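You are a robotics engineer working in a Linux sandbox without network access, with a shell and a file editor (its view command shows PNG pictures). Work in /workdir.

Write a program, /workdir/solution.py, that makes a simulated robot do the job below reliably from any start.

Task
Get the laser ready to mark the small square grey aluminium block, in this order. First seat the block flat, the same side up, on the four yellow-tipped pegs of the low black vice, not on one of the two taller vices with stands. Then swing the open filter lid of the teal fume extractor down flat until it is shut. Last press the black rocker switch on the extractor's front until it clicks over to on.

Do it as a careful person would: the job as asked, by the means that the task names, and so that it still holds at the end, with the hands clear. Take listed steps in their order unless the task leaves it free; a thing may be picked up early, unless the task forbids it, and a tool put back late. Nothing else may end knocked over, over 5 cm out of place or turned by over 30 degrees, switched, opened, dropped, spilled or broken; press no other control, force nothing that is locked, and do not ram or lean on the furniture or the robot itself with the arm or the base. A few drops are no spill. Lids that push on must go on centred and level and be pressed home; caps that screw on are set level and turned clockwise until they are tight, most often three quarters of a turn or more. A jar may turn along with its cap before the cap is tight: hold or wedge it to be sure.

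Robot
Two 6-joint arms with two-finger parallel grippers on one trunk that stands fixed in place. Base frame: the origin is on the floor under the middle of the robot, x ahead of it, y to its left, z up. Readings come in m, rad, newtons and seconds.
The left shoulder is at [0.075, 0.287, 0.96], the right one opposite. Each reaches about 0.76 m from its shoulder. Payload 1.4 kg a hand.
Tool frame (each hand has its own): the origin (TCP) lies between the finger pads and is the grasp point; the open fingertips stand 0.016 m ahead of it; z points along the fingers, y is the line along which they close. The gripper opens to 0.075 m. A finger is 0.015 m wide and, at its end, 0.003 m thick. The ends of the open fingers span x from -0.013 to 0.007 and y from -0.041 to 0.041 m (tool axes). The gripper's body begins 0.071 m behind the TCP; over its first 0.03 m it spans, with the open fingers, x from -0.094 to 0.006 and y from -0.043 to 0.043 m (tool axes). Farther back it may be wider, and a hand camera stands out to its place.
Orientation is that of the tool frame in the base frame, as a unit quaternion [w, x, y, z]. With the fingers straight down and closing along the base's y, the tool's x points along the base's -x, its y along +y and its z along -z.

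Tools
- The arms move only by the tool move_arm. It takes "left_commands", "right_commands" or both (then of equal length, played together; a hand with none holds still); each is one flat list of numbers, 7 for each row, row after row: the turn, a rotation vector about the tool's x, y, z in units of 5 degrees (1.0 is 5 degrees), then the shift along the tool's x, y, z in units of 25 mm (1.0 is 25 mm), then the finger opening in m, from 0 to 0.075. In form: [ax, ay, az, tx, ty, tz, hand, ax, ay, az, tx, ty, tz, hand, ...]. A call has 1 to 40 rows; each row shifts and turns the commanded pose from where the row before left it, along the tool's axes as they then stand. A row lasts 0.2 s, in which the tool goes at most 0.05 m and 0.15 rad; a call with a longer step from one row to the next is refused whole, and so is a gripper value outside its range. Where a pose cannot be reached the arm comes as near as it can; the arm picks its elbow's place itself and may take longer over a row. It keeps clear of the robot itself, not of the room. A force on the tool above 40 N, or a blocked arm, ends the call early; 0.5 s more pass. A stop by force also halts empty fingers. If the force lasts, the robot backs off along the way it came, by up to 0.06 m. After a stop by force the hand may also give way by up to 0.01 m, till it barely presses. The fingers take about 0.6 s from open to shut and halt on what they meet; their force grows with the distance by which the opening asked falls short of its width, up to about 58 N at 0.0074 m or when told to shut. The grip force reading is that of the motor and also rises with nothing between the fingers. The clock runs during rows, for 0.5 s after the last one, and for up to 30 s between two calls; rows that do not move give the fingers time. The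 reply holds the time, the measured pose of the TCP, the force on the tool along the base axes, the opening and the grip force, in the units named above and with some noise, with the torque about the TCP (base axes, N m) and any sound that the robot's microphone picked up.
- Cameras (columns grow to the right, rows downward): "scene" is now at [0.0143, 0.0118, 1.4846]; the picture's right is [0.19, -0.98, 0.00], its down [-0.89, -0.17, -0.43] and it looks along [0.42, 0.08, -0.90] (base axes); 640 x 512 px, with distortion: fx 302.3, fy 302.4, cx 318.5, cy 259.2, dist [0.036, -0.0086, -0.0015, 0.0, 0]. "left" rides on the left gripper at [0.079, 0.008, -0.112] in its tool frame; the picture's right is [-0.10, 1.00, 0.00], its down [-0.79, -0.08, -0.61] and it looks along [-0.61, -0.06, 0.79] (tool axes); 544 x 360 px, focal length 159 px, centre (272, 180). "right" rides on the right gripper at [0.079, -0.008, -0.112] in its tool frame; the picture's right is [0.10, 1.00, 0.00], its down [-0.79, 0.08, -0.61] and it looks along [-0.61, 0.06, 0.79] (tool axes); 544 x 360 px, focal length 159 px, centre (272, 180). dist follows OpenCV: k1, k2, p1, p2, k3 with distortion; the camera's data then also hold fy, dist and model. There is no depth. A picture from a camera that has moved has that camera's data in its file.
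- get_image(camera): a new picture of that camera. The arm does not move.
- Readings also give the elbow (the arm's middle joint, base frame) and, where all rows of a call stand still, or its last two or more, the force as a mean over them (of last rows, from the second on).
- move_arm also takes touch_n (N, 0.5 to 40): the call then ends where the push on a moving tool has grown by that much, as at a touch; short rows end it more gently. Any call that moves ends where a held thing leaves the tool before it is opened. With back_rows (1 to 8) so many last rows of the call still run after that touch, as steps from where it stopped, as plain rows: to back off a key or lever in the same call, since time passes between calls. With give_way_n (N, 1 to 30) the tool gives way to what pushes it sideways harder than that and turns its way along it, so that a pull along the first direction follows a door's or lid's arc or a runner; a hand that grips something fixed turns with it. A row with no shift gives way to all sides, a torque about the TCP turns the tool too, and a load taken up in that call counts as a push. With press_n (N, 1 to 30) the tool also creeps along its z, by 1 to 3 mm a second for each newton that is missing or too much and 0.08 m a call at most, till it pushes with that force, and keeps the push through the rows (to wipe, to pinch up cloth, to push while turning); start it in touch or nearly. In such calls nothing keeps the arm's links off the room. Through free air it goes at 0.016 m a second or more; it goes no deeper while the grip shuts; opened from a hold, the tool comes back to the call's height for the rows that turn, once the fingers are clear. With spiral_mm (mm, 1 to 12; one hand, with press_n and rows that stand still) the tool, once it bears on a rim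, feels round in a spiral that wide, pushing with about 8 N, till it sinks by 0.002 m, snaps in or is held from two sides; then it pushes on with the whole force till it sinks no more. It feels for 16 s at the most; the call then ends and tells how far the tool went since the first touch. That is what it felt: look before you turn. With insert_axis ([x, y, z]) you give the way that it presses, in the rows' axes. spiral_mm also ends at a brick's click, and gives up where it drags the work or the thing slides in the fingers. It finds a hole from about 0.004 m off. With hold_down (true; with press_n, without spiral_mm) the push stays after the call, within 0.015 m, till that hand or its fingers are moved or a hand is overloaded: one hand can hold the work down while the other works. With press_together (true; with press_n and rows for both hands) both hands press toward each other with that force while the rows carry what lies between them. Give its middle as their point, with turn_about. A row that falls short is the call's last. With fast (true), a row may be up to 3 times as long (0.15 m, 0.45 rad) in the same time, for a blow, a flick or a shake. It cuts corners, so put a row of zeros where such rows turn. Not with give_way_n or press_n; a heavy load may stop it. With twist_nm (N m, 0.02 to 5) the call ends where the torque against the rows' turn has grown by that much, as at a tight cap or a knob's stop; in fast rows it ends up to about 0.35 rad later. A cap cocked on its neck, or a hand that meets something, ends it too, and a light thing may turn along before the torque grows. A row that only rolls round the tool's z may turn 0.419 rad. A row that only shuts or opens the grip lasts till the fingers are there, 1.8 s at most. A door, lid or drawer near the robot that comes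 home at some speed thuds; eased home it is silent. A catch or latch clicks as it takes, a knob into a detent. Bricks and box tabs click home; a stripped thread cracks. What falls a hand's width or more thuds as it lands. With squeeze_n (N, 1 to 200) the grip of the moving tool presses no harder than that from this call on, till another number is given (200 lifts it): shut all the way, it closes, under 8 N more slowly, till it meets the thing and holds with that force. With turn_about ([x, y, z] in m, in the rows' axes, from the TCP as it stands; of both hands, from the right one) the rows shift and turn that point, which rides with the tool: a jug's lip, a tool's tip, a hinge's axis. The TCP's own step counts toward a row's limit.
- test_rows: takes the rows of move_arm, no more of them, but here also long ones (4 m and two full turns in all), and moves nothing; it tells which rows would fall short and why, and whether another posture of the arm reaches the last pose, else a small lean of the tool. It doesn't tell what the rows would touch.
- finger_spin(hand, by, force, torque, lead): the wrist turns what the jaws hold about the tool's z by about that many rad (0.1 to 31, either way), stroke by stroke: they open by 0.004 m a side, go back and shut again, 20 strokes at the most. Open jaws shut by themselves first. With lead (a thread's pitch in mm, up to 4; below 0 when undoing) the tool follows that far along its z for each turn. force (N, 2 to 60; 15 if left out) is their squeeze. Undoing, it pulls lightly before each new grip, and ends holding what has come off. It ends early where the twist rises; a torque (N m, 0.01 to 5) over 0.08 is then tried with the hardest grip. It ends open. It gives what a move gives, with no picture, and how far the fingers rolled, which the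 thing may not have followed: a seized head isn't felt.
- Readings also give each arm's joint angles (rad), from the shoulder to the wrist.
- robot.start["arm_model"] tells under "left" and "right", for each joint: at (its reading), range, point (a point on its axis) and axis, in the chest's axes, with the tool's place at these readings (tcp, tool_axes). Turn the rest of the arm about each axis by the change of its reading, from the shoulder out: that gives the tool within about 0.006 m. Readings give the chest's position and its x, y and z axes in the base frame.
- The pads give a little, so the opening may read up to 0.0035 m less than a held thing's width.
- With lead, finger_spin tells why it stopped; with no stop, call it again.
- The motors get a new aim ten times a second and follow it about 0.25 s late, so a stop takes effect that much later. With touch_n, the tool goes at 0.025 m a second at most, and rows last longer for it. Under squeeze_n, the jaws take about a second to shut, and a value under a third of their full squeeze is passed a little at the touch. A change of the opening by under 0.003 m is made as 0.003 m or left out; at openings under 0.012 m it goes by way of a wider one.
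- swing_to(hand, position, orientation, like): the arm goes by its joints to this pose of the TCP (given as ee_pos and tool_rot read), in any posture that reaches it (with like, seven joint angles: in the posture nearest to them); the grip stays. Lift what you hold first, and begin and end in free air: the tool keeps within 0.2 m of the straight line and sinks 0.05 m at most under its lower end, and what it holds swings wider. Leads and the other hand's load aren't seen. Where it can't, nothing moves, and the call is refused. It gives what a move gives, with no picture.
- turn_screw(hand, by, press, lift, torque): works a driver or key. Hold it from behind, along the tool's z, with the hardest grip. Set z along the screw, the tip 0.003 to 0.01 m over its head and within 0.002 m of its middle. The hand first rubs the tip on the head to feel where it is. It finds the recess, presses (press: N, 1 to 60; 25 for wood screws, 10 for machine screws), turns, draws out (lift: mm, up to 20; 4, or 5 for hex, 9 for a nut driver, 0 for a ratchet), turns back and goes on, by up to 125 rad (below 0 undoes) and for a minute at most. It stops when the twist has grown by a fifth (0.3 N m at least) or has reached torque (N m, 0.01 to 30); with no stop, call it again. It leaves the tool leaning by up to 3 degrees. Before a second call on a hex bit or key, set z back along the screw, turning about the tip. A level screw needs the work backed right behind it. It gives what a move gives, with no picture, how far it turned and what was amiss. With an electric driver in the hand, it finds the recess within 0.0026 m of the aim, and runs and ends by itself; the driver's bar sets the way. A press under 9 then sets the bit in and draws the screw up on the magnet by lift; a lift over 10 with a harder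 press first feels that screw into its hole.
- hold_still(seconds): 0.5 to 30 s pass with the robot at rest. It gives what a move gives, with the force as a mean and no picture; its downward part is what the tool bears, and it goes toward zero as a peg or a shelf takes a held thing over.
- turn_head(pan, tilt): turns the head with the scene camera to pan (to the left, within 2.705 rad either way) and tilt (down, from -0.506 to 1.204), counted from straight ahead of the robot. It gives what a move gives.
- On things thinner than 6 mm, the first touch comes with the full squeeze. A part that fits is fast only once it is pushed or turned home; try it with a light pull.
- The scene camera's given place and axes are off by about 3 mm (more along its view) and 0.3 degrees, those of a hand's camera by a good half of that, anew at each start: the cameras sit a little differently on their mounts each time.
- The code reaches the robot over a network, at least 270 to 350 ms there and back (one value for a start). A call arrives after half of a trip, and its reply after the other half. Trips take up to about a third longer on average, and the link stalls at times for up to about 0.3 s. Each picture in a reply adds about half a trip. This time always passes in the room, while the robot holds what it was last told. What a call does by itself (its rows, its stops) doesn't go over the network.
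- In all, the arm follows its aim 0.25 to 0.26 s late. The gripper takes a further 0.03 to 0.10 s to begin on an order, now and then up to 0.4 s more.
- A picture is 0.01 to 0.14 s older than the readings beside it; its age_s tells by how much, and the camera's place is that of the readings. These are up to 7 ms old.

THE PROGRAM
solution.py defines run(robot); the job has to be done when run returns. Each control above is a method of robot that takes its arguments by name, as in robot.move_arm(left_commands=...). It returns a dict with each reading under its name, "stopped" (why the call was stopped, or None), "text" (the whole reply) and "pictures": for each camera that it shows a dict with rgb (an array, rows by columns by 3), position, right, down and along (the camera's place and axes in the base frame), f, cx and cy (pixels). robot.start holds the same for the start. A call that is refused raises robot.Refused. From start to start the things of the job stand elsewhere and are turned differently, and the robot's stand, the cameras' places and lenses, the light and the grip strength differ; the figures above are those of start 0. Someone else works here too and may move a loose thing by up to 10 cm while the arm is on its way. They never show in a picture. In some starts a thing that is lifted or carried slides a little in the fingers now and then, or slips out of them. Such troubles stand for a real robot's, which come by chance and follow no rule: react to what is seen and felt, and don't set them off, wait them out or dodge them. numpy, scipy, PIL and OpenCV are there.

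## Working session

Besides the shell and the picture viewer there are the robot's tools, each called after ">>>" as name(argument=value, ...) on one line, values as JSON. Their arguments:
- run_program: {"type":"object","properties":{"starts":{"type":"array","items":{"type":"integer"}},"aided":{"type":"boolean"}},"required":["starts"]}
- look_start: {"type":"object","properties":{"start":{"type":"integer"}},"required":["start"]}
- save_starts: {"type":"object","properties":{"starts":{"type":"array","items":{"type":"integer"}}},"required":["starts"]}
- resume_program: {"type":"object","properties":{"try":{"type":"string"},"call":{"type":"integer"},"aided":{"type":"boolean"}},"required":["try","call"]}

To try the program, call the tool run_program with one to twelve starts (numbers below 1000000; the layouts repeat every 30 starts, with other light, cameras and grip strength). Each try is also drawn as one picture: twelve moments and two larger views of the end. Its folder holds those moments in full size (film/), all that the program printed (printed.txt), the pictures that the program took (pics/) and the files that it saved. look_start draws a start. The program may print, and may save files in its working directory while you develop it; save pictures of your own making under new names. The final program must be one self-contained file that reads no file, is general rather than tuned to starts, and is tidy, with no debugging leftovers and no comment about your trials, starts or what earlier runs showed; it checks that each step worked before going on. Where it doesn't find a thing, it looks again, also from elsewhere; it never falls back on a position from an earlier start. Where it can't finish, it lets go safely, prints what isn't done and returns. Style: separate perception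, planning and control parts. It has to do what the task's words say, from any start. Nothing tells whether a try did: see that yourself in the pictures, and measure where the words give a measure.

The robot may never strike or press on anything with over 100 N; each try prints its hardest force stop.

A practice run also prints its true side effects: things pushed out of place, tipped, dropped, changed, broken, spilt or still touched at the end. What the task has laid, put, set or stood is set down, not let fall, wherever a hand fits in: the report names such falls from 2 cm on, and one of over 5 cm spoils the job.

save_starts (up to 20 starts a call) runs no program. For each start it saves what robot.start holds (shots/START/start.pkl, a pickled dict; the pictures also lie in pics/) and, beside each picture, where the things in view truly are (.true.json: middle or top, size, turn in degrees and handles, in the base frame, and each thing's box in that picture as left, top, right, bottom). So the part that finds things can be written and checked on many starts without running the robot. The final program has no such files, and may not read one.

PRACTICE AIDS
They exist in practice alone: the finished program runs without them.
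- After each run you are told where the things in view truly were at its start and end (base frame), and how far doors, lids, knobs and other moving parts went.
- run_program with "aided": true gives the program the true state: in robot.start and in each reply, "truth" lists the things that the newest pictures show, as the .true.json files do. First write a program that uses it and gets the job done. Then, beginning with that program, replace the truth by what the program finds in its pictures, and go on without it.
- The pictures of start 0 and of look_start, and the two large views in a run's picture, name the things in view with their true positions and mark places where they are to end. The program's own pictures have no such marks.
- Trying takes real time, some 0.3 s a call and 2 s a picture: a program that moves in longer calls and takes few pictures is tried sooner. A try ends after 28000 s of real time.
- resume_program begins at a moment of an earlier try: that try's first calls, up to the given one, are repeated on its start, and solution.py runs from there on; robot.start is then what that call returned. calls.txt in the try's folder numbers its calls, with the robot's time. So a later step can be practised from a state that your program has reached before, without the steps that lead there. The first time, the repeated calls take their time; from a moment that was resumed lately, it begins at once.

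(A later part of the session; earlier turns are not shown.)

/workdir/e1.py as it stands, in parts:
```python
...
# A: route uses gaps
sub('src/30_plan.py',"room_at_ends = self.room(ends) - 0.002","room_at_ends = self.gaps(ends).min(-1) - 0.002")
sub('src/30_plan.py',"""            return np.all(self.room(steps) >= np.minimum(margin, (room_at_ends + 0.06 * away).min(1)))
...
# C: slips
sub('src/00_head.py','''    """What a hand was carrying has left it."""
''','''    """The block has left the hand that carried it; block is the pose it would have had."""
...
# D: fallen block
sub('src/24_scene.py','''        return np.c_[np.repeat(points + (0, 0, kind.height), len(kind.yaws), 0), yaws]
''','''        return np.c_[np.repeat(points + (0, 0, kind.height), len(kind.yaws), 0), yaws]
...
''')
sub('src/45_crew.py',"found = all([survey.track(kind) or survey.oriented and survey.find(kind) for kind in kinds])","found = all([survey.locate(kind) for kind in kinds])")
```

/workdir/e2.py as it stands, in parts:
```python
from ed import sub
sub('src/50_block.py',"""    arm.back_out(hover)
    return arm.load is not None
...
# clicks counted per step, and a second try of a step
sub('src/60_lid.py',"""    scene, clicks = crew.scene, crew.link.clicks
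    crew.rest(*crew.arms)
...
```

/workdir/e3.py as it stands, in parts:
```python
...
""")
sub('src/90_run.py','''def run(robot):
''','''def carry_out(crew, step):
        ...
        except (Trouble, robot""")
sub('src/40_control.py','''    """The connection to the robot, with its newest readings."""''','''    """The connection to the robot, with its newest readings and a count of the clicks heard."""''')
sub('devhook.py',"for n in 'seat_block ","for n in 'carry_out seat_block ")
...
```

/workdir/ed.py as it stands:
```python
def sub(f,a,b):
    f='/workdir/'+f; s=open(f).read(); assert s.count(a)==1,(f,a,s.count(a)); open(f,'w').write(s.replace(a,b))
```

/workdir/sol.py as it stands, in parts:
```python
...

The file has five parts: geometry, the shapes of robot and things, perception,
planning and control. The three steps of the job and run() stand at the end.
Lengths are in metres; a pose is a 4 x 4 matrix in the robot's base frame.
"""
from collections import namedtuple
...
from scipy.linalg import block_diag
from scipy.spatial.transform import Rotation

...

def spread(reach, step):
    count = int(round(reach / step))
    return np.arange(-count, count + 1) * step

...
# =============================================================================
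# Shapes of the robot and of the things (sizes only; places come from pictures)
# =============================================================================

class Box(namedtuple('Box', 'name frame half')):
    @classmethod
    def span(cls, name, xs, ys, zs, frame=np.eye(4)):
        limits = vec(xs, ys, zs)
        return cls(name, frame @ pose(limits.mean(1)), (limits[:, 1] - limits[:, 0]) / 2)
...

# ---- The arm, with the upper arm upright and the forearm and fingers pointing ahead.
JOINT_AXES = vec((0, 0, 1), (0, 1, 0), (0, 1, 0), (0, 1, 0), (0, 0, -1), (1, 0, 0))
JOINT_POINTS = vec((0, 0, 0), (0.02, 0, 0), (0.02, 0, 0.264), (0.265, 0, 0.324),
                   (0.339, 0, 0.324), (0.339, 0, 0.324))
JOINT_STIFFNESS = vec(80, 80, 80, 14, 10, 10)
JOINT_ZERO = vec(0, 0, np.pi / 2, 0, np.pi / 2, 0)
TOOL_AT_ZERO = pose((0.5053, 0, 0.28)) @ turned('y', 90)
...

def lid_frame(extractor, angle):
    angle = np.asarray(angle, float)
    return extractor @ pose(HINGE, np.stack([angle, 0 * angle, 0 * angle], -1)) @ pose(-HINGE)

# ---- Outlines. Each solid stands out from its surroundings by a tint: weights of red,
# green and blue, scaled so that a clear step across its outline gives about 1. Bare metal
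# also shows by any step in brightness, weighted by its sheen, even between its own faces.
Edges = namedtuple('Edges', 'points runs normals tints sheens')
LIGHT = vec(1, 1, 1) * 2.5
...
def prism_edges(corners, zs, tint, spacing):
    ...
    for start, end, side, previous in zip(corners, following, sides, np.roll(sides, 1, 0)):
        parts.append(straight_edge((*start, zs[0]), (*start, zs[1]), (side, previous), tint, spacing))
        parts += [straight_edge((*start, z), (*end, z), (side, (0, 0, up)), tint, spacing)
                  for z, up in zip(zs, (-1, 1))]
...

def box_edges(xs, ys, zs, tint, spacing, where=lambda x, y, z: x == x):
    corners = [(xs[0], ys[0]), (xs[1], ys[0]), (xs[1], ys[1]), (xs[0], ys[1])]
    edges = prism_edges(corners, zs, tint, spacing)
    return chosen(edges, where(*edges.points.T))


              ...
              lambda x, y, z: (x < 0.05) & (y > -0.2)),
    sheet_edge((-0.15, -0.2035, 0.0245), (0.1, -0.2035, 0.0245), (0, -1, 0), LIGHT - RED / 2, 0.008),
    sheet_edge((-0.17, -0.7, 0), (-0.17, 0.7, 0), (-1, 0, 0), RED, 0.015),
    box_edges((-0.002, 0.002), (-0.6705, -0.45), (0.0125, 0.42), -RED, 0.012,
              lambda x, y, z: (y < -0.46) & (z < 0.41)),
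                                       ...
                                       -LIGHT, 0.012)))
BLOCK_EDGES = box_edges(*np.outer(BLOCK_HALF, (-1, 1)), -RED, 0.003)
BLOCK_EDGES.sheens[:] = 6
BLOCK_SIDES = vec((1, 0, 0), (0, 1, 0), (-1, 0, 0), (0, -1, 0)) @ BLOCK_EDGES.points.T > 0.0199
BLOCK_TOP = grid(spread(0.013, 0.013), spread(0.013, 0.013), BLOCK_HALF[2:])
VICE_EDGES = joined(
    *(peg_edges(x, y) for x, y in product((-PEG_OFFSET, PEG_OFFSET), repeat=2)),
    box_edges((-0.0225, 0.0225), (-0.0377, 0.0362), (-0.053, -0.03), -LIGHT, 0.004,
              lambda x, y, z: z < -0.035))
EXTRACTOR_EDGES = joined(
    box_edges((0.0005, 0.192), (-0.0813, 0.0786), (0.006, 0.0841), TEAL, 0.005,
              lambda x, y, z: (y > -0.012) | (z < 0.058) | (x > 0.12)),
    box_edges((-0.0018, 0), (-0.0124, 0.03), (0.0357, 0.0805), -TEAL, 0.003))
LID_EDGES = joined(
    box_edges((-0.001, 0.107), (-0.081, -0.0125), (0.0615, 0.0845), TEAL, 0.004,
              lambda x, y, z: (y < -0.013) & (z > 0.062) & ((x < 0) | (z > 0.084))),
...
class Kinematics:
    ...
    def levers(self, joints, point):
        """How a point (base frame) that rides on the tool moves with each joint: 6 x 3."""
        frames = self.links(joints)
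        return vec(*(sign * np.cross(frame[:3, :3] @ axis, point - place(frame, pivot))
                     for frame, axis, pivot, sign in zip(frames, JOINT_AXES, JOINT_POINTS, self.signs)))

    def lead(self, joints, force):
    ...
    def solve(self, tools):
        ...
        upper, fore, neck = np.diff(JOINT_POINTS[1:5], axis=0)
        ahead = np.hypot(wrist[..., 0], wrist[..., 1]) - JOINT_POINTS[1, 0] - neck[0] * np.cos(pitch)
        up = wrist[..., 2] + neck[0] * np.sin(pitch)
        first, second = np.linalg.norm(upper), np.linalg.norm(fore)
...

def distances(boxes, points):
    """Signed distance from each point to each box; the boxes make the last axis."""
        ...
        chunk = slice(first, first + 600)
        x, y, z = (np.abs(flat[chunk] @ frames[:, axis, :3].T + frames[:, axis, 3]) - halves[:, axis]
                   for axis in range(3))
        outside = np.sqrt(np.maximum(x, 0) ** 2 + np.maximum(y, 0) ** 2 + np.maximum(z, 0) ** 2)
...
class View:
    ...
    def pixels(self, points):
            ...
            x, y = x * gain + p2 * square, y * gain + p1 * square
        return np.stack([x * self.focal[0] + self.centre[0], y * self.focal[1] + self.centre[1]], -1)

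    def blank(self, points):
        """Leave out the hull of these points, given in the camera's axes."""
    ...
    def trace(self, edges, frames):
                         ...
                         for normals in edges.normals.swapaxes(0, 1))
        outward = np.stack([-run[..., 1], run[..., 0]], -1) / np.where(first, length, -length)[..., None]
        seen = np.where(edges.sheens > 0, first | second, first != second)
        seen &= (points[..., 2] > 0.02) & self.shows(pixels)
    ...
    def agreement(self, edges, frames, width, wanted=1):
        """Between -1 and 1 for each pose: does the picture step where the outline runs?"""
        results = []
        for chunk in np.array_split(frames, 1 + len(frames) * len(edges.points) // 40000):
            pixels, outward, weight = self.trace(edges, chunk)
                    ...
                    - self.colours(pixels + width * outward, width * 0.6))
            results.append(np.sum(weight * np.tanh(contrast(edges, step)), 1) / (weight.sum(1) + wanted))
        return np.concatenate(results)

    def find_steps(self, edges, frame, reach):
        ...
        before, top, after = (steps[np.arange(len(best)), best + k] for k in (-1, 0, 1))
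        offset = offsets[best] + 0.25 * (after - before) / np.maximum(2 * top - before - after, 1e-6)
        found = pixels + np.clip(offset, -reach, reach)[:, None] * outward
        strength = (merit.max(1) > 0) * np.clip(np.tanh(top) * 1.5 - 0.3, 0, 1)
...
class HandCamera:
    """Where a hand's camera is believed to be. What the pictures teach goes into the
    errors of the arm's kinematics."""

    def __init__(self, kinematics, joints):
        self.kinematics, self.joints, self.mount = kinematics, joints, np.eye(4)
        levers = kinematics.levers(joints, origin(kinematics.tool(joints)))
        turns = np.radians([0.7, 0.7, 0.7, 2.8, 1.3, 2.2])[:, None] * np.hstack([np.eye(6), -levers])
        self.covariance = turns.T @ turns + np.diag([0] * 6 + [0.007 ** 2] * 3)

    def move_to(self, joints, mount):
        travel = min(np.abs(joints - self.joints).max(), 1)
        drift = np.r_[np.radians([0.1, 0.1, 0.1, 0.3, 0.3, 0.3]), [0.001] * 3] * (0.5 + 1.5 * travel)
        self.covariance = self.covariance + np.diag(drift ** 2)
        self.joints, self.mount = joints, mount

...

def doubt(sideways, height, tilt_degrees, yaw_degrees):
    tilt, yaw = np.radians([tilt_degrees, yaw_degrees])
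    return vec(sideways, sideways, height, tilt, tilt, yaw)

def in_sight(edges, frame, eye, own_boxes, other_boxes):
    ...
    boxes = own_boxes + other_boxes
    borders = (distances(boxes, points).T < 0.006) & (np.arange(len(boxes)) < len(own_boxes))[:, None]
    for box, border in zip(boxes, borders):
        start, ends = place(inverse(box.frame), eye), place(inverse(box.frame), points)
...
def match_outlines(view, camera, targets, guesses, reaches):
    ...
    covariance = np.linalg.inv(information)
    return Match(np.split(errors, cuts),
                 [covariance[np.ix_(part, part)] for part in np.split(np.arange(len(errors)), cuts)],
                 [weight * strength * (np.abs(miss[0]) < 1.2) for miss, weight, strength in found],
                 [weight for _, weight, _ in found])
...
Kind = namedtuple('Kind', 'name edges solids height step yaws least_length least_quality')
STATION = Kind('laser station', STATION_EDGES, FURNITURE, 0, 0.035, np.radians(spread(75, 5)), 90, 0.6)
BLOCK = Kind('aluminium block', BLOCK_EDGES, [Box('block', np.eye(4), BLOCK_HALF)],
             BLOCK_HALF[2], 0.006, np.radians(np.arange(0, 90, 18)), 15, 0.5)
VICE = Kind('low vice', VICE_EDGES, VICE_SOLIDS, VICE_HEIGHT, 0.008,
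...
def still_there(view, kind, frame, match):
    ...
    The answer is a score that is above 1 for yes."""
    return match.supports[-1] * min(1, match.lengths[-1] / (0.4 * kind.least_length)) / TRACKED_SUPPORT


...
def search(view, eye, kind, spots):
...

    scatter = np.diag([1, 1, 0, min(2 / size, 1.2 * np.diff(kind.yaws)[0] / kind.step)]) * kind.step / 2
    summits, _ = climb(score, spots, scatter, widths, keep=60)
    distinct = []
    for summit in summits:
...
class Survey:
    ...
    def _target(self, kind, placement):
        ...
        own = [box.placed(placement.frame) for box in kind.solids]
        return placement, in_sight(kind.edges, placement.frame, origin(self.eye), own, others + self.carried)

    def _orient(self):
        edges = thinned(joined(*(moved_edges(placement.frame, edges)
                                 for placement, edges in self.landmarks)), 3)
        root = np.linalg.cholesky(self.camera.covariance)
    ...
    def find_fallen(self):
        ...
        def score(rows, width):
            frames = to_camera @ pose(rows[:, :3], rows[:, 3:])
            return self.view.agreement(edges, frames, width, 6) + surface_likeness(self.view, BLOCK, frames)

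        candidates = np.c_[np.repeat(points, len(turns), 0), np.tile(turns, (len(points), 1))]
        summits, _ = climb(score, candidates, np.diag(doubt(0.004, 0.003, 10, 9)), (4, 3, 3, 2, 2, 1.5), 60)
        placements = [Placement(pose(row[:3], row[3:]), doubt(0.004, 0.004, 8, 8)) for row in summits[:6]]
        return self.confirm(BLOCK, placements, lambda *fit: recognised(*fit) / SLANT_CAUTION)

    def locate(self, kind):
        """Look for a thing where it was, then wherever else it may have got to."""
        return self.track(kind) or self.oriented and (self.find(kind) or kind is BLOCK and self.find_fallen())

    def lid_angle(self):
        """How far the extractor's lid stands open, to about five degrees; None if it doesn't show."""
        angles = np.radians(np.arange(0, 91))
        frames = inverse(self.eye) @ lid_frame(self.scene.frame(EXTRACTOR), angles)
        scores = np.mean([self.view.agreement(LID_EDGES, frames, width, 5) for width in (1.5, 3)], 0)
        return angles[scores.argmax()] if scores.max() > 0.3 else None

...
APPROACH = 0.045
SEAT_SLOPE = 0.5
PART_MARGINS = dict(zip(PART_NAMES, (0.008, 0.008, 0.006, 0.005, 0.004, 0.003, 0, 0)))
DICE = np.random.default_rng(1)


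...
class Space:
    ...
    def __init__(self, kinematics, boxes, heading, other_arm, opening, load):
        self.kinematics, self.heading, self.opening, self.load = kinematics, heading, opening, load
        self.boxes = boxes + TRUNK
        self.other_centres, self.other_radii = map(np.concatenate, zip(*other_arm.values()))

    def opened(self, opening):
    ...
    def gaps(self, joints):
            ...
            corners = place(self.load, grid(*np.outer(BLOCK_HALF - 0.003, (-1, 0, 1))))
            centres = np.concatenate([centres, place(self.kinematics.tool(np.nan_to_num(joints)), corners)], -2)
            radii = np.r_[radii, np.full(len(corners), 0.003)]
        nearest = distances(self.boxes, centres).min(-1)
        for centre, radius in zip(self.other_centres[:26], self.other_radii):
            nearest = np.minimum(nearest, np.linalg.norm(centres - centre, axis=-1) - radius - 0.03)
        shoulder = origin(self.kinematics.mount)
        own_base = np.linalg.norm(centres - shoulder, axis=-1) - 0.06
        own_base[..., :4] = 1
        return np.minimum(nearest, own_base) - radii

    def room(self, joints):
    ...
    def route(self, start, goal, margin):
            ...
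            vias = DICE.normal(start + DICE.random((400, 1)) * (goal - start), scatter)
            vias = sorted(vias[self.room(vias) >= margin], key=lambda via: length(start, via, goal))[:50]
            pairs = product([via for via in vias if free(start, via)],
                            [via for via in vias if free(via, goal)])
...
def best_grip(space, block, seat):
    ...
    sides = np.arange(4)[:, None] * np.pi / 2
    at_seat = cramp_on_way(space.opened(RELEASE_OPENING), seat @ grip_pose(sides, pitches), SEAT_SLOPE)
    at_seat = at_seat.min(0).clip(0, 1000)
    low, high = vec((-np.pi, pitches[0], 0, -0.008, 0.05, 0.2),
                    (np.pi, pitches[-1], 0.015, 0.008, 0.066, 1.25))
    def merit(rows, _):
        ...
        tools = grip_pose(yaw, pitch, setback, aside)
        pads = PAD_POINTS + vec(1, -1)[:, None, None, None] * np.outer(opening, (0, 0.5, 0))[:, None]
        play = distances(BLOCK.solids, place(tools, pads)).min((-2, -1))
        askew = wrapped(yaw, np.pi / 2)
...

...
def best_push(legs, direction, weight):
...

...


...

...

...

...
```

```bash
cd /workdir && cat > tidy1.py <<'E'
from ed import sub
BAR='# '+'='*77+'\n'
def head(t): return '\n\n'+BAR+'# '+t+'\n'+BAR+'\n'
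def prepend(f,t):
    f='/workdir/'+f; s=open(f).read(); open(f,'w').write(t+s.lstrip('\n'))

# ---- head
sub('src/00_head.py','''The file has five parts: geometry, the shapes of robot and things, perception,
planning and control. The three steps of the job and run() stand at the end.
Lengths are in metres; a pose is a 4 x 4 matrix in the robot's base frame.
''','''The file's parts are, in order: geometry, models of the robot and the things, perception,
planning, control, the three steps of the job, and run().

Things are found by fitting their outlines to the pictures. The same fits correct what the
motors read of the arms, so that the hands work by sight. Lengths are in metres and angles
in rad; a pose is a 4 x 4 matrix, in the robot's base frame unless another is named.
''')
sub('src/00_head.py','from scipy.spatial.transform import Rotation','from scipy.spatial.distance import cdist\nfrom scipy.spatial.transform import Rotation')
sub('src/00_head.py','''def spread(reach, step):
''','''def spread(reach, step):
    """Evenly spaced values from -reach to reach."""
''')

# ---- shapes
prepend('src/10_shapes.py','\n\n')
sub('src/10_shapes.py','# Shapes of the robot and of the things (sizes only; places come from pictures)','# Models: shapes of the robot and the things (sizes only; places come from pictures)')
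sub('src/10_shapes.py','''class Box(namedtuple('Box', 'name frame half')):
    @classmethod''','''class Box(namedtuple('Box', 'name frame half')):
    """A named cuboid: the pose of its middle and half its size along each axis."""

    @classmethod''')
s=open('src/15_kin.py').read(); i=s.index('def distances'); dist=s[i:]; open('src/15_kin.py','w').write(s[:i].rstrip('\n')+'\n')
dist=dist.replace('''        x, y, z = (np.abs(flat[chunk] @ frames[:, axis, :3].T + frames[:, axis, 3]) - halves[:, axis]
                   for axis in range(3))''','''        x, y, z = (np.abs(flat[chunk] @ frames[:, k, :3].T + frames[:, k, 3]) - halves[:, k]
                   for k in range(3))''')
sub('src/10_shapes.py','''# ---- The arm, with the upper arm upright and the forearm and fingers pointing ahead.
''',dist.rstrip('\n')+'''


# ---- The arm, with the upper arm upright and the forearm and fingers pointing ahead.
# Its bulk is covered by balls, each given as x, y, z and radius.
''')
sub('src/10_shapes.py','''def lid_frame(extractor, angle):
''','''def lid_frame(extractor, angle):
    """The lid's pose when it stands open by an angle."""
''')

# ---- outlines
prepend('src/12_looks.py',head('Models: outlines of the things'))
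sub('src/12_looks.py','''# ---- Outlines. Each solid stands out from its surroundings by a tint: weights of red,
# green and blue, scaled so that a clear step across its outline gives about 1. Bare metal
# also shows by any step in brightness, weighted by its sheen, even between its own faces.
''','''# Each solid stands out from its surroundings by a tint: weights of red, green and blue,
# scaled so that a clear step across its outline gives about 1. Bare metal also shows by
# any step in brightness, weighted by its sheen, even between its own faces.
''')
sub('src/12_looks.py','''        parts.append(straight_edge((*start, zs[0]), (*start, zs[1]), (side, previous), tint, spacing))
''','''        foot, top = ((*start, z) for z in zs)
        parts.append(straight_edge(foot, top, (side, previous), tint, spacing))
''')
sub('src/12_looks.py','''def box_edges(xs, ys, zs, tint, spacing, where=lambda x, y, z: x == x):
    corners = [(xs[0], ys[0]), (xs[1], ys[0]), (xs[1], ys[1]), (xs[0], ys[1])]
    edges = prism_edges(corners, zs, tint, spacing)
    return chosen(edges, where(*edges.points.T))
''','''def box_edges(xs, ys, zs, tint, spacing, where=None):
    """Edges of a box; where picks those of their points that stand out."""
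    corners = [(xs[0], ys[0]), (xs[1], ys[0]), (xs[1], ys[1]), (xs[0], ys[1])]
    edges = prism_edges(corners, zs, tint, spacing)
    return chosen(edges, where(*edges.points.T)) if where else edges
''')
sub('src/12_looks.py','''    sheet_edge((-0.15, -0.2035, 0.0245), (0.1, -0.2035, 0.0245), (0, -1, 0), LIGHT - RED / 2, 0.008),
''','''    sheet_edge((-0.15, -0.2035, 0.0245), (0.1, -0.2035, 0.0245), (0, -1, 0),
               LIGHT - RED / 2, 0.008),
''')
sub('src/12_looks.py',"BLOCK_EDGES = box_edges","\nBLOCK_EDGES = box_edges")
sub('src/12_looks.py',"VICE_EDGES = joined","\nVICE_EDGES = joined")
sub('src/12_looks.py',"EXTRACTOR_EDGES = joined","\nEXTRACTOR_EDGES = joined")
sub('src/12_looks.py',"LID_EDGES = joined","\nLID_EDGES = joined")

# ---- kinematics
prepend('src/15_kin.py',head('Models: kinematics'))
sub('src/15_kin.py','''        frames = self.links(joints)
        return vec(*(sign * np.cross(frame[:3, :3] @ axis, point - place(frame, pivot))
                     for frame, axis, pivot, sign in zip(frames, JOINT_AXES, JOINT_POINTS, self.signs)))
''','''        hinges = zip(self.links(joints), JOINT_AXES, JOINT_POINTS, self.signs)
        return vec(*(sign * np.cross(frame[:3, :3] @ axis, point - place(frame, pivot))
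                     for frame, axis, pivot, sign in hinges))
''')
sub('src/15_kin.py','''        ahead = np.hypot(wrist[..., 0], wrist[..., 1]) - JOINT_POINTS[1, 0] - neck[0] * np.cos(pitch)
''','''        reach = np.hypot(wrist[..., 0], wrist[..., 1]) - JOINT_POINTS[1, 0]
        ahead = reach - neck[0] * np.cos(pitch)
''')

# ---- view
prepend('src/20_view.py','\n\n')
sub('src/20_view.py','''        return np.stack([x * self.focal[0] + self.centre[0], y * self.focal[1] + self.centre[1]], -1)
''','''        return np.stack([x * self.focal[0] + self.centre[0],
                         y * self.focal[1] + self.centre[1]], -1)
''')
sub('src/20_view.py','''        outward = np.stack([-run[..., 1], run[..., 0]], -1) / np.where(first, length, -length)[..., None]
''','''        across = np.stack([-run[..., 1], run[..., 0]], -1)
        outward = across / np.where(first, length, -length)[..., None]
''')
sub('src/20_view.py','''            results.append(np.sum(weight * np.tanh(contrast(edges, step)), 1) / (weight.sum(1) + wanted))
''','''            votes = weight * np.tanh(contrast(edges, step))
            results.append(votes.sum(1) / (weight.sum(1) + wanted))
''')
sub('src/20_view.py','''        """Between -1 and 1 for each pose: does the picture step where the outline runs?"""
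''','''        """Between -1 and 1 for each pose: does the picture step where the outline runs?
        An outline of which less shows than is wanted counts for less."""
''')
sub('src/20_view.py','''        offset = offsets[best] + 0.25 * (after - before) / np.maximum(2 * top - before - after, 1e-6)
''','''        sharpness = np.maximum(2 * top - before - after, 1e-6)
        offset = offsets[best] + 0.25 * (after - before) / sharpness
''')

# ---- fit
prepend('src/22_fit.py',head('Perception: fitting the poses of cameras and things'))
sub('src/22_fit.py','''        turns = np.radians([0.7, 0.7, 0.7, 2.8, 1.3, 2.2])[:, None] * np.hstack([np.eye(6), -levers])
        self.covariance = turns.T @ turns + np.diag([0] * 6 + [0.007 ** 2] * 3)

    def move_to(self, joints, mount):
        travel = min(np.abs(joints - self.joints).max(), 1)
        drift = np.r_[np.radians([0.1, 0.1, 0.1, 0.3, 0.3, 0.3]), [0.001] * 3] * (0.5 + 1.5 * travel)
        self.covariance = self.covariance + np.diag(drift ** 2)
''','''        turns = self.JOINT_DOUBT[:, None] * np.hstack([np.eye(6), -levers])
        self.covariance = turns.T @ turns + np.diag([0] * 6 + [0.007 ** 2] * 3)

    def move_to(self, joints, mount):
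        """The farther the arm has gone, the more its errors may have changed."""
        travel = min(np.abs(joints - self.joints).max(), 1)
        self.covariance = self.covariance + np.diag((self.DRIFT * (0.5 + 1.5 * travel)) ** 2)
''')
sub('src/22_fit.py','''    errors of the arm's kinematics."""

''','''    errors of the arm's kinematics."""

    JOINT_DOUBT = np.radians([0.7, 0.7, 0.7, 2.8, 1.3, 2.2])
    DRIFT = np.r_[np.radians([0.1, 0.1, 0.1, 0.3, 0.3, 0.3]), [0.001] * 3]

''')
sub('src/22_fit.py','''def doubt(sideways, height, tilt_degrees, yaw_degrees):
''','''def doubt(sideways, height, tilt_degrees, yaw_degrees):
    """Standard deviations for the six errors of a placement."""
''')
sub('src/22_fit.py','''    borders = (distances(boxes, points).T < 0.006) & (np.arange(len(boxes)) < len(own_boxes))[:, None]
''','''    borders = distances(boxes, points).T < 0.006
    borders[len(own_boxes):] = False
''')
sub('src/22_fit.py','''    return Match(np.split(errors, cuts),
                 [covariance[np.ix_(part, part)] for part in np.split(np.arange(len(errors)), cuts)],
''','''    parts = np.split(np.arange(len(errors)), cuts)
    return Match([errors[part] for part in parts],
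                 [covariance[np.ix_(part, part)] for part in parts],
''')

# ---- scene
sub('src/24_scene.py','''STATION = Kind('laser station', STATION_EDGES, FURNITURE, 0, 0.035, np.radians(spread(75, 5)), 90, 0.6)
''','''STATION = Kind('laser station', STATION_EDGES, FURNITURE, 0, 0.035,
               np.radians(spread(75, 5)), 90, 0.6)
''')
sub('src/24_scene.py','''    return match.supports[-1] * min(1, match.lengths[-1] / (0.4 * kind.least_length)) / TRACKED_SUPPORT
''','''    shown = min(1, match.lengths[-1] / (0.4 * kind.least_length))
    return match.supports[-1] * shown / TRACKED_SUPPORT
''')
sub('src/24_scene.py','''    scatter = np.diag([1, 1, 0, min(2 / size, 1.2 * np.diff(kind.yaws)[0] / kind.step)]) * kind.step / 2
    summits, _ = climb(score, spots, scatter, widths, keep=60)
''','''    yaw_step = min(2 * kind.step / size, 1.2 * np.diff(kind.yaws)[0])
    scatter = np.diag([kind.step, kind.step, 0, yaw_step]) / 2
    summits, _ = climb(score, spots, scatter, widths, keep=60)
''')
sub('src/24_scene.py','''        return placement, in_sight(kind.edges, placement.frame, origin(self.eye), own, others + self.carried)
''','''        edges = in_sight(kind.edges, placement.frame, origin(self.eye), own, others + self.carried)
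        return placement, edges
''')
sub('src/24_scene.py','''    def _orient(self):
''','''    def _orient(self):
        """Find the camera's errors from the big things. False if too little of them shows."""
''')
sub('src/24_scene.py','''            return self.view.agreement(edges, frames, width, 6) + surface_likeness(self.view, BLOCK, frames)

        candidates = np.c_[np.repeat(points, len(turns), 0), np.tile(turns, (len(points), 1))]
        summits, _ = climb(score, candidates, np.diag(doubt(0.004, 0.003, 10, 9)), (4, 3, 3, 2, 2, 1.5), 60)
        placements = [Placement(pose(row[:3], row[3:]), doubt(0.004, 0.004, 8, 8)) for row in summits[:6]]
''','''            return (self.view.agreement(edges, frames, width, 6)
                    + surface_likeness(self.view, BLOCK, frames))

        candidates = np.c_[np.repeat(points, len(turns), 0), np.tile(turns, (len(points), 1))]
        scatter = np.diag(doubt(0.004, 0.003, 10, 9))
        summits, _ = climb(score, candidates, scatter, (4, 3, 3, 2, 2, 1.5), keep=60)
        placements = [Placement(pose(row[:3], row[3:]), doubt(0.004, 0.004, 8, 8))
                      for row in summits[:6]]
''')
sub('src/24_scene.py','''        return self.track(kind) or self.oriented and (self.find(kind) or kind is BLOCK and self.find_fallen())
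''','''        if self.track(kind):
            return True
        return self.oriented and (self.find(kind) or (kind is BLOCK and self.find_fallen()))
''')
sub('src/24_scene.py','''"""How far the extractor's lid stands open, to about five degrees; None if it doesn't show."""''','''"""How far the lid stands open, to about five degrees; None if it doesn't show."""''')
sub('src/24_scene.py','''        scores = np.mean([self.view.agreement(LID_EDGES, frames, width, 5) for width in (1.5, 3)], 0)
''','''        scores = sum(self.view.agreement(LID_EDGES, frames, width, 5) for width in (1.5, 3)) / 2
''')

# ---- planning
sub('src/30_plan.py','''SEAT_SLOPE = 0.5
''','''SEAT_SLOPE = 0.5
ARMS_APART = 0.03
SHOULDER_RADIUS = 0.06
''')
sub('src/30_plan.py','''        self.boxes = boxes + TRUNK
        self.other_centres, self.other_radii = map(np.concatenate, zip(*other_arm.values()))
''','''        self.boxes, self.other_arm = boxes + TRUNK, other_arm
''')
sub('src/30_plan.py','''            centres = np.concatenate([centres, place(self.kinematics.tool(np.nan_to_num(joints)), corners)], -2)
''','''            tools = self.kinematics.tool(np.nan_to_num(joints))
            centres = np.concatenate([centres, place(tools, corners)], -2)
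''')
sub('src/30_plan.py','''        for centre, radius in zip(self.other_centres[:26], self.other_radii):
            nearest = np.minimum(nearest, np.linalg.norm(centres - centre, axis=-1) - radius - 0.03)
        shoulder = origin(self.kinematics.mount)
        own_base = np.linalg.norm(centres - shoulder, axis=-1) - 0.06
        own_base[..., :4] = 1
        return np.minimum(nearest, own_base) - radii
''','''        for other_centres, other_radii in self.other_arm.values():
            apart = cdist(other_centres, centres.reshape(-1, 3)) - other_radii[:, None]
            nearest = np.minimum(nearest, apart.min(0).reshape(nearest.shape) - ARMS_APART)
        shoulder = origin(self.kinematics.mount)
        from_shoulder = np.linalg.norm(centres - shoulder, axis=-1) - SHOULDER_RADIUS
        from_shoulder[..., :len(LINK_BALLS[1])] = np.inf  # the upper arm grows out of it
        return np.minimum(nearest, from_shoulder) - radii
''')
sub('src/30_plan.py','''            vias = sorted(vias[self.room(vias) >= margin], key=lambda via: length(start, via, goal))[:50]
''','''            vias = vias[self.room(vias) >= margin]
            vias = sorted(vias, key=lambda via: length(start, via, goal))[:50]
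''')
sub('src/30_plan.py','''    at_seat = cramp_on_way(space.opened(RELEASE_OPENING), seat @ grip_pose(sides, pitches), SEAT_SLOPE)
    at_seat = at_seat.min(0).clip(0, 1000)
''','''    releases = seat @ grip_pose(sides, pitches)
    at_seat = cramp_on_way(space.opened(RELEASE_OPENING), releases, SEAT_SLOPE).min(0).clip(0, 1000)
''')
sub('src/30_plan.py','''        pads = PAD_POINTS + vec(1, -1)[:, None, None, None] * np.outer(opening, (0, 0.5, 0))[:, None]
        play = distances(BLOCK.solids, place(tools, pads)).min((-2, -1))
        askew = wrapped(yaw, np.pi / 2)
        sideways = wrapped(yaw + yaw_of(block) - space.heading)
        return -(cramp_on_way(space.opened(opening), block @ tools, slope) + np.interp(pitch, pitches, at_seat)
                 + 6 * np.exp(-play / 0.003).sum(0) + 25 * askew ** 2 + 2 * (setback / 0.015) ** 2
                 + (aside / 0.01) ** 2 + 2 * (pitch - 0.5) ** 2 + sideways ** 2 + (slope - 0.4) ** 2)
''','''        half = np.outer(opening, (0, 0.5, 0))[:, None]
        pads = PAD_POINTS + np.stack([half, -half])
        play = distances(BLOCK.solids, place(tools, pads)).min((-2, -1))
        cramp = (cramp_on_way(space.opened(opening), block @ tools, slope)
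                 + np.interp(pitch, pitches, at_seat) + 6 * np.exp(-play / 0.003).sum(0))
        askew = wrapped(yaw, np.pi / 2)
        sideways = wrapped(yaw + yaw_of(block) - space.heading)
        awkwardness = (25 * askew ** 2 + 2 * (setback / 0.015) ** 2 + (aside / 0.01) ** 2
                       + 2 * (pitch - 0.5) ** 2 + sideways ** 2 + (slope - 0.4) ** 2)
        return -cramp - awkwardness
''')
sub('src/30_plan.py','''    summits, merits = climb(merit, candidates, np.diag([0.06, 0.05, 0.003, 0.002, 0.003, 0.15]), range(6), 10)
''','''    scatter = np.diag([0.06, 0.05, 0.003, 0.002, 0.003, 0.15])
    summits, merits = climb(merit, candidates, scatter, range(6), keep=10)
''')
sub('src/30_plan.py','''    candidates = grid(legs[0][0].heading + np.radians(spread(45, 15)), np.radians(np.arange(0, 91, 15)),
                      np.radians(spread(120, 20)))
    summits, merits = climb(merit, candidates, np.diag([0.1, 0.1, 0.15]), range(5), 8, 30)
''','''    candidates = grid(legs[0][0].heading + np.radians(spread(45, 15)),
                      np.radians(np.arange(0, 91, 15)), np.radians(spread(120, 20)))
    scatter = np.diag([0.1, 0.1, 0.15])
    summits, merits = climb(merit, candidates, scatter, range(5), keep=8, tries=30)
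''')

# ---- control
sub('src/40_control.py','''        return pose(self.link.readings[self.hand + '_ee_pos'], Rotation.from_quat([x, y, z, w]).as_rotvec())
''','''        turn = Rotation.from_quat([x, y, z, w]).as_rotvec()
        return pose(self.link.readings[self.hand + '_ee_pos'], turn)
''')
sub('src/40_control.py','''            travel = np.sum([gap_between(*pair) for pair in zip(probes, probes[1:])], 0)
            dense += [*np.linspace(start, end, 2 + int(max(travel[0], travel[1] / 5) / step * 1.15))[1:], end]
''','''            distance, angle = np.sum([gap_between(*pair) for pair in zip(probes, probes[1:])], 0)
            count = 2 + int(max(distance, angle / 5) / step * 1.15)
            dense += [*np.linspace(start, end, count)[1:], end]
''')
sub('src/40_control.py','''        """Go along a route through free air, with a short halt at each corner."""''','''        """Go along a route through free air, with a short halt at each corner. True on arrival."""''')
sub('src/40_control.py','''        view = View(self.link.call('get_image', camera=camera)['pictures'][camera])
        for arm in self.arms:
            own = arm.hand == camera
            for name, (centres, radii) in arm.as_read.parts(arm.joints, arm.width).items():
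                if not (own and name == 'camera'):
                    skin = centres[:, None] + self.BALL_SKIN * (radii[:, None, None] + (0.001 if own else 0.01))
''','''        """A new picture, with both arms blanked out."""
        view = View(self.link.call('get_image', camera=camera)['pictures'][camera])
        for arm in self.arms:
            own = arm.hand == camera
            margin = 0.001 if own else 0.01
            for name, (centres, radii) in arm.as_read.parts(arm.joints, arm.width).items():
                if not (own and name == 'camera'):
                    skin = centres[:, None] + self.BALL_SKIN * (radii[:, None, None] + margin)
''')
sub('src/40_control.py','''        self.link.call('turn_head', pan=float(np.clip(pan, -2.7, 2.7)), tilt=float(np.clip(tilt, -0.5, 1.2)))
''','''        self.link.call('turn_head', pan=float(np.clip(pan, -2.7, 2.7)),
                       tilt=float(np.clip(tilt, -0.5, 1.2)))
''')
prepend('src/45_crew.py',head('Control: looking round and getting about'))
sub('src/45_crew.py','''HEAD_SWEEP = (''','''# Where to look, one after another: turns of the head, and points in the station's frame.
HEAD_SWEEP = (''')
sub('src/45_crew.py','''    def space(self, arm, *without):
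''','''    def space(self, arm, *without):
        """The room for one arm; until the big things are found, it keeps off the whole desk."""
''')
sub('src/45_crew.py','''    def get_bearings(self):
''','''    def get_bearings(self):
        """Find the station, again once the arms no longer hide it, and then what stands on it."""
''')

# ---- block
sub('src/50_block.py','''        miss = arm.creep_to(backed_off(tool, distance, grip.slope), 0.004, 0.0015 if distance else 0.003)
''','''        miss = arm.creep_to(backed_off(tool, distance, grip.slope), 0.004, within)
''')
sub('src/50_block.py','''    for distance in (HOVER, 0):
''','''    for distance, within in ((HOVER, 0.0015), (0, 0.003)):
''')
sub('src/50_block.py','''    for height, step, within in ((0.015, 0.004, 0.002), (0.006, 0.0025, 0.0015), (-0.001, 0.002, 0.006)):
''','''    for height, step, within in LOWERING:
''')
sub('src/50_block.py','''MOST_CRAMP = 100
''','''MOST_CRAMP = 100
# The stages of setting the block down: its height over the pegs, the step and the tolerance.
LOWERING = ((0.015, 0.004, 0.002), (0.006, 0.0025, 0.0015), (-0.001, 0.002, 0.006))
''')
sub('src/50_block.py','''    """Carry the block to just above the roomiest of these poses for it. False if there is no way."""
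    tools = (spots[:, None] @ upright(0, 0, 0, np.arange(4) * np.pi / 2)).reshape(-1, 4, 4) @ inverse(arm.load)
''','''    """Carry the block to just above the roomiest of these poses for it. False if it can't be."""
    quarter_turns = upright(0, 0, 0, np.arange(4) * np.pi / 2)
    tools = (spots[:, None] @ quarter_turns).reshape(-1, 4, 4) @ inverse(arm.load)
''')
sub('src/50_block.py','''    for attempt in range(4):
        if attempt == 2:
            crew.scan(VICE)
        if attempt < 3 and hover_over(crew, arm, seat_of(crew.scene)[None]) and lower_block(crew, arm):
            return release(crew, arm)
    set_aside(crew, arm)
''','''    for attempt in range(3):
        if attempt == 2:
            crew.scan(VICE)
        if hover_over(crew, arm, seat_of(crew.scene)[None]) and lower_block(crew, arm):
            release(crew, arm)
            return
    set_aside(crew, arm)
''')
sub('src/50_block.py','''    if not any(survey.oriented and survey.track(BLOCK) for survey in islice(crew.head_surveys(), 3)):
''','''    surveys = islice(crew.head_surveys(), 3)
    if not any(survey.oriented and survey.track(BLOCK) for survey in surveys):
''')

# ---- lid
sub('src/60_lid.py','''        legs = [(space.beside(LID_SOLID.placed(lid_frame(extractor, angle))), lid_point(extractor, angle, 0.01))
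                for angle in np.linspace(start, end, 3)]
''','''        legs = [(space.beside(LID_SOLID.placed(lid_frame(extractor, angle))),
                 lid_point(extractor, angle, 0.01)) for angle in np.linspace(start, end, 3)]
''')
sub('src/60_lid.py','''"""Push the lid round its hinge, no harder than it takes, to an angle or until its catch clicks."""''','''"""Push the lid round its hinge, no harder than it takes, to an angle or until it clicks."""''')
sub('src/60_lid.py','''def shut_lid(crew):
''','''def shut_lid(crew):
    """The lid is shut once its catch has clicked and it is seen to lie flat."""
''')
sub('src/90_run.py','''            print('Stopped: %s. Not done: %s.' % (trouble, '; '.join(name for name, _ in STEPS[index:])))
''','''            undone = '; '.join(name for name, _ in STEPS[index:])
            print('Stopped: %s. Not done: %s.' % (trouble, undone))
''')
E
python tidy1.py && ./build.sh && python -c "import sol" && awk 'length>100{print FILENAME":"FNR": "length": "$0}' src/*.py; wc -l sol.py; grep -n "^# [A-Z].*" sol.py | head -60; grep -c "" sol.py; python - <<'E'
import re
s=open('/workdir/sol.py').read()
print(len(re.findall(r'\n\n\n\n',s)), [m.start() for m in re.finditer(r'[^\n]\n\n?(def|class) ',s)])
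for m in re.finditer(r'[^\n]\n\n?(def|class) ',s): print(s[m.start()-100:m.end()+40]); print('--')
E
```

```text
1889 sol.py
35:# Geometry
140:# Models: shapes of the robot and the things (sizes only; places come from pictures)
171:# Its bulk is covered by balls, each given as x, y, z and radius.
284:# Models: outlines of the things
287:# Each solid stands out from its surroundings by a tint: weights of red, green and blue,
405:# Models: kinematics
485:# Perception: pictures, and how well a thing's outline fits them
604:# Perception: fitting the poses of cameras and things
731:# Perception: finding the things and keeping track of them
989:# Planning: poses and paths that keep clear of the room
1216:# Control: the arms and the cameras
1395:# Control: looking round and getting about
1399:# Where to look, one after another: turns of the head, and points in the station's frame.
1515:# Step 1: the block
1520:# The stages of setting the block down: its height over the pegs, the step and the tolerance.
1693:# Step 2: the lid
1794:# Step 3: the switch
1797:# How far above the usual spot to press, and what share of the force to send upward.
1845:# The job
1889
0 [1298, 5069, 18866, 29578, 59412]
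==========
# Geometry
# =============================================================================

def vec(*values):
    return np.array(values
--
s come from pictures)
# =============================================================================

class Box(namedtuple('Box', 'name frame half')
--

# Models: kinematics
# =============================================================================

class Kinematics:
    """Joint angles, link fr
--
of cameras and things
# =============================================================================

class Placement:
    """Where something rigid 
--
 arms and the cameras
# =============================================================================

class Link:
    """The connection to the robot
--
```

```bash
cd /workdir && ./mk.sh && cat dev_tail.py && cat rep.py | head -40
```

```text
# ---------------- DEV ----------------
import sys as _sys; _sys.path.insert(0, '/workdir')
import importlib, devhook; importlib.reload(devhook)
run = devhook.install(globals())
# rep.py RUN : short account of each try
import sys,glob,re
for d in sorted(glob.glob('/workdir/runs/%03d_*'%int(sys.argv[1])),key=lambda d:int(d.split('start')[1])):
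    L=open(d+'/dev.txt').read().split('\n'); s=''
    for l in L:
        if l.startswith('->'): s+=' '+l.split()[1]
        elif l.startswith('<-') and l.endswith('False'): s+='=F'
        elif ' NO ' in l: s+=' NO:'+l.split()[1][:4]
        elif '!!' in l: s+=' [%s]'%l.split('move_arm')[-1].replace('None ','').replace("['heard: ",'').replace("']",'').strip()[:150]
        elif 'route None' in l: s+=' ~'
        elif l.startswith(('Stopped','Not done','Traceback')): s+=' '+l
    print(d.split('/')[-1],s.replace('is_seated=F ','').replace('find_station find_station scan','').replace('get_bearings',''),L[-2:-1]); print()
```

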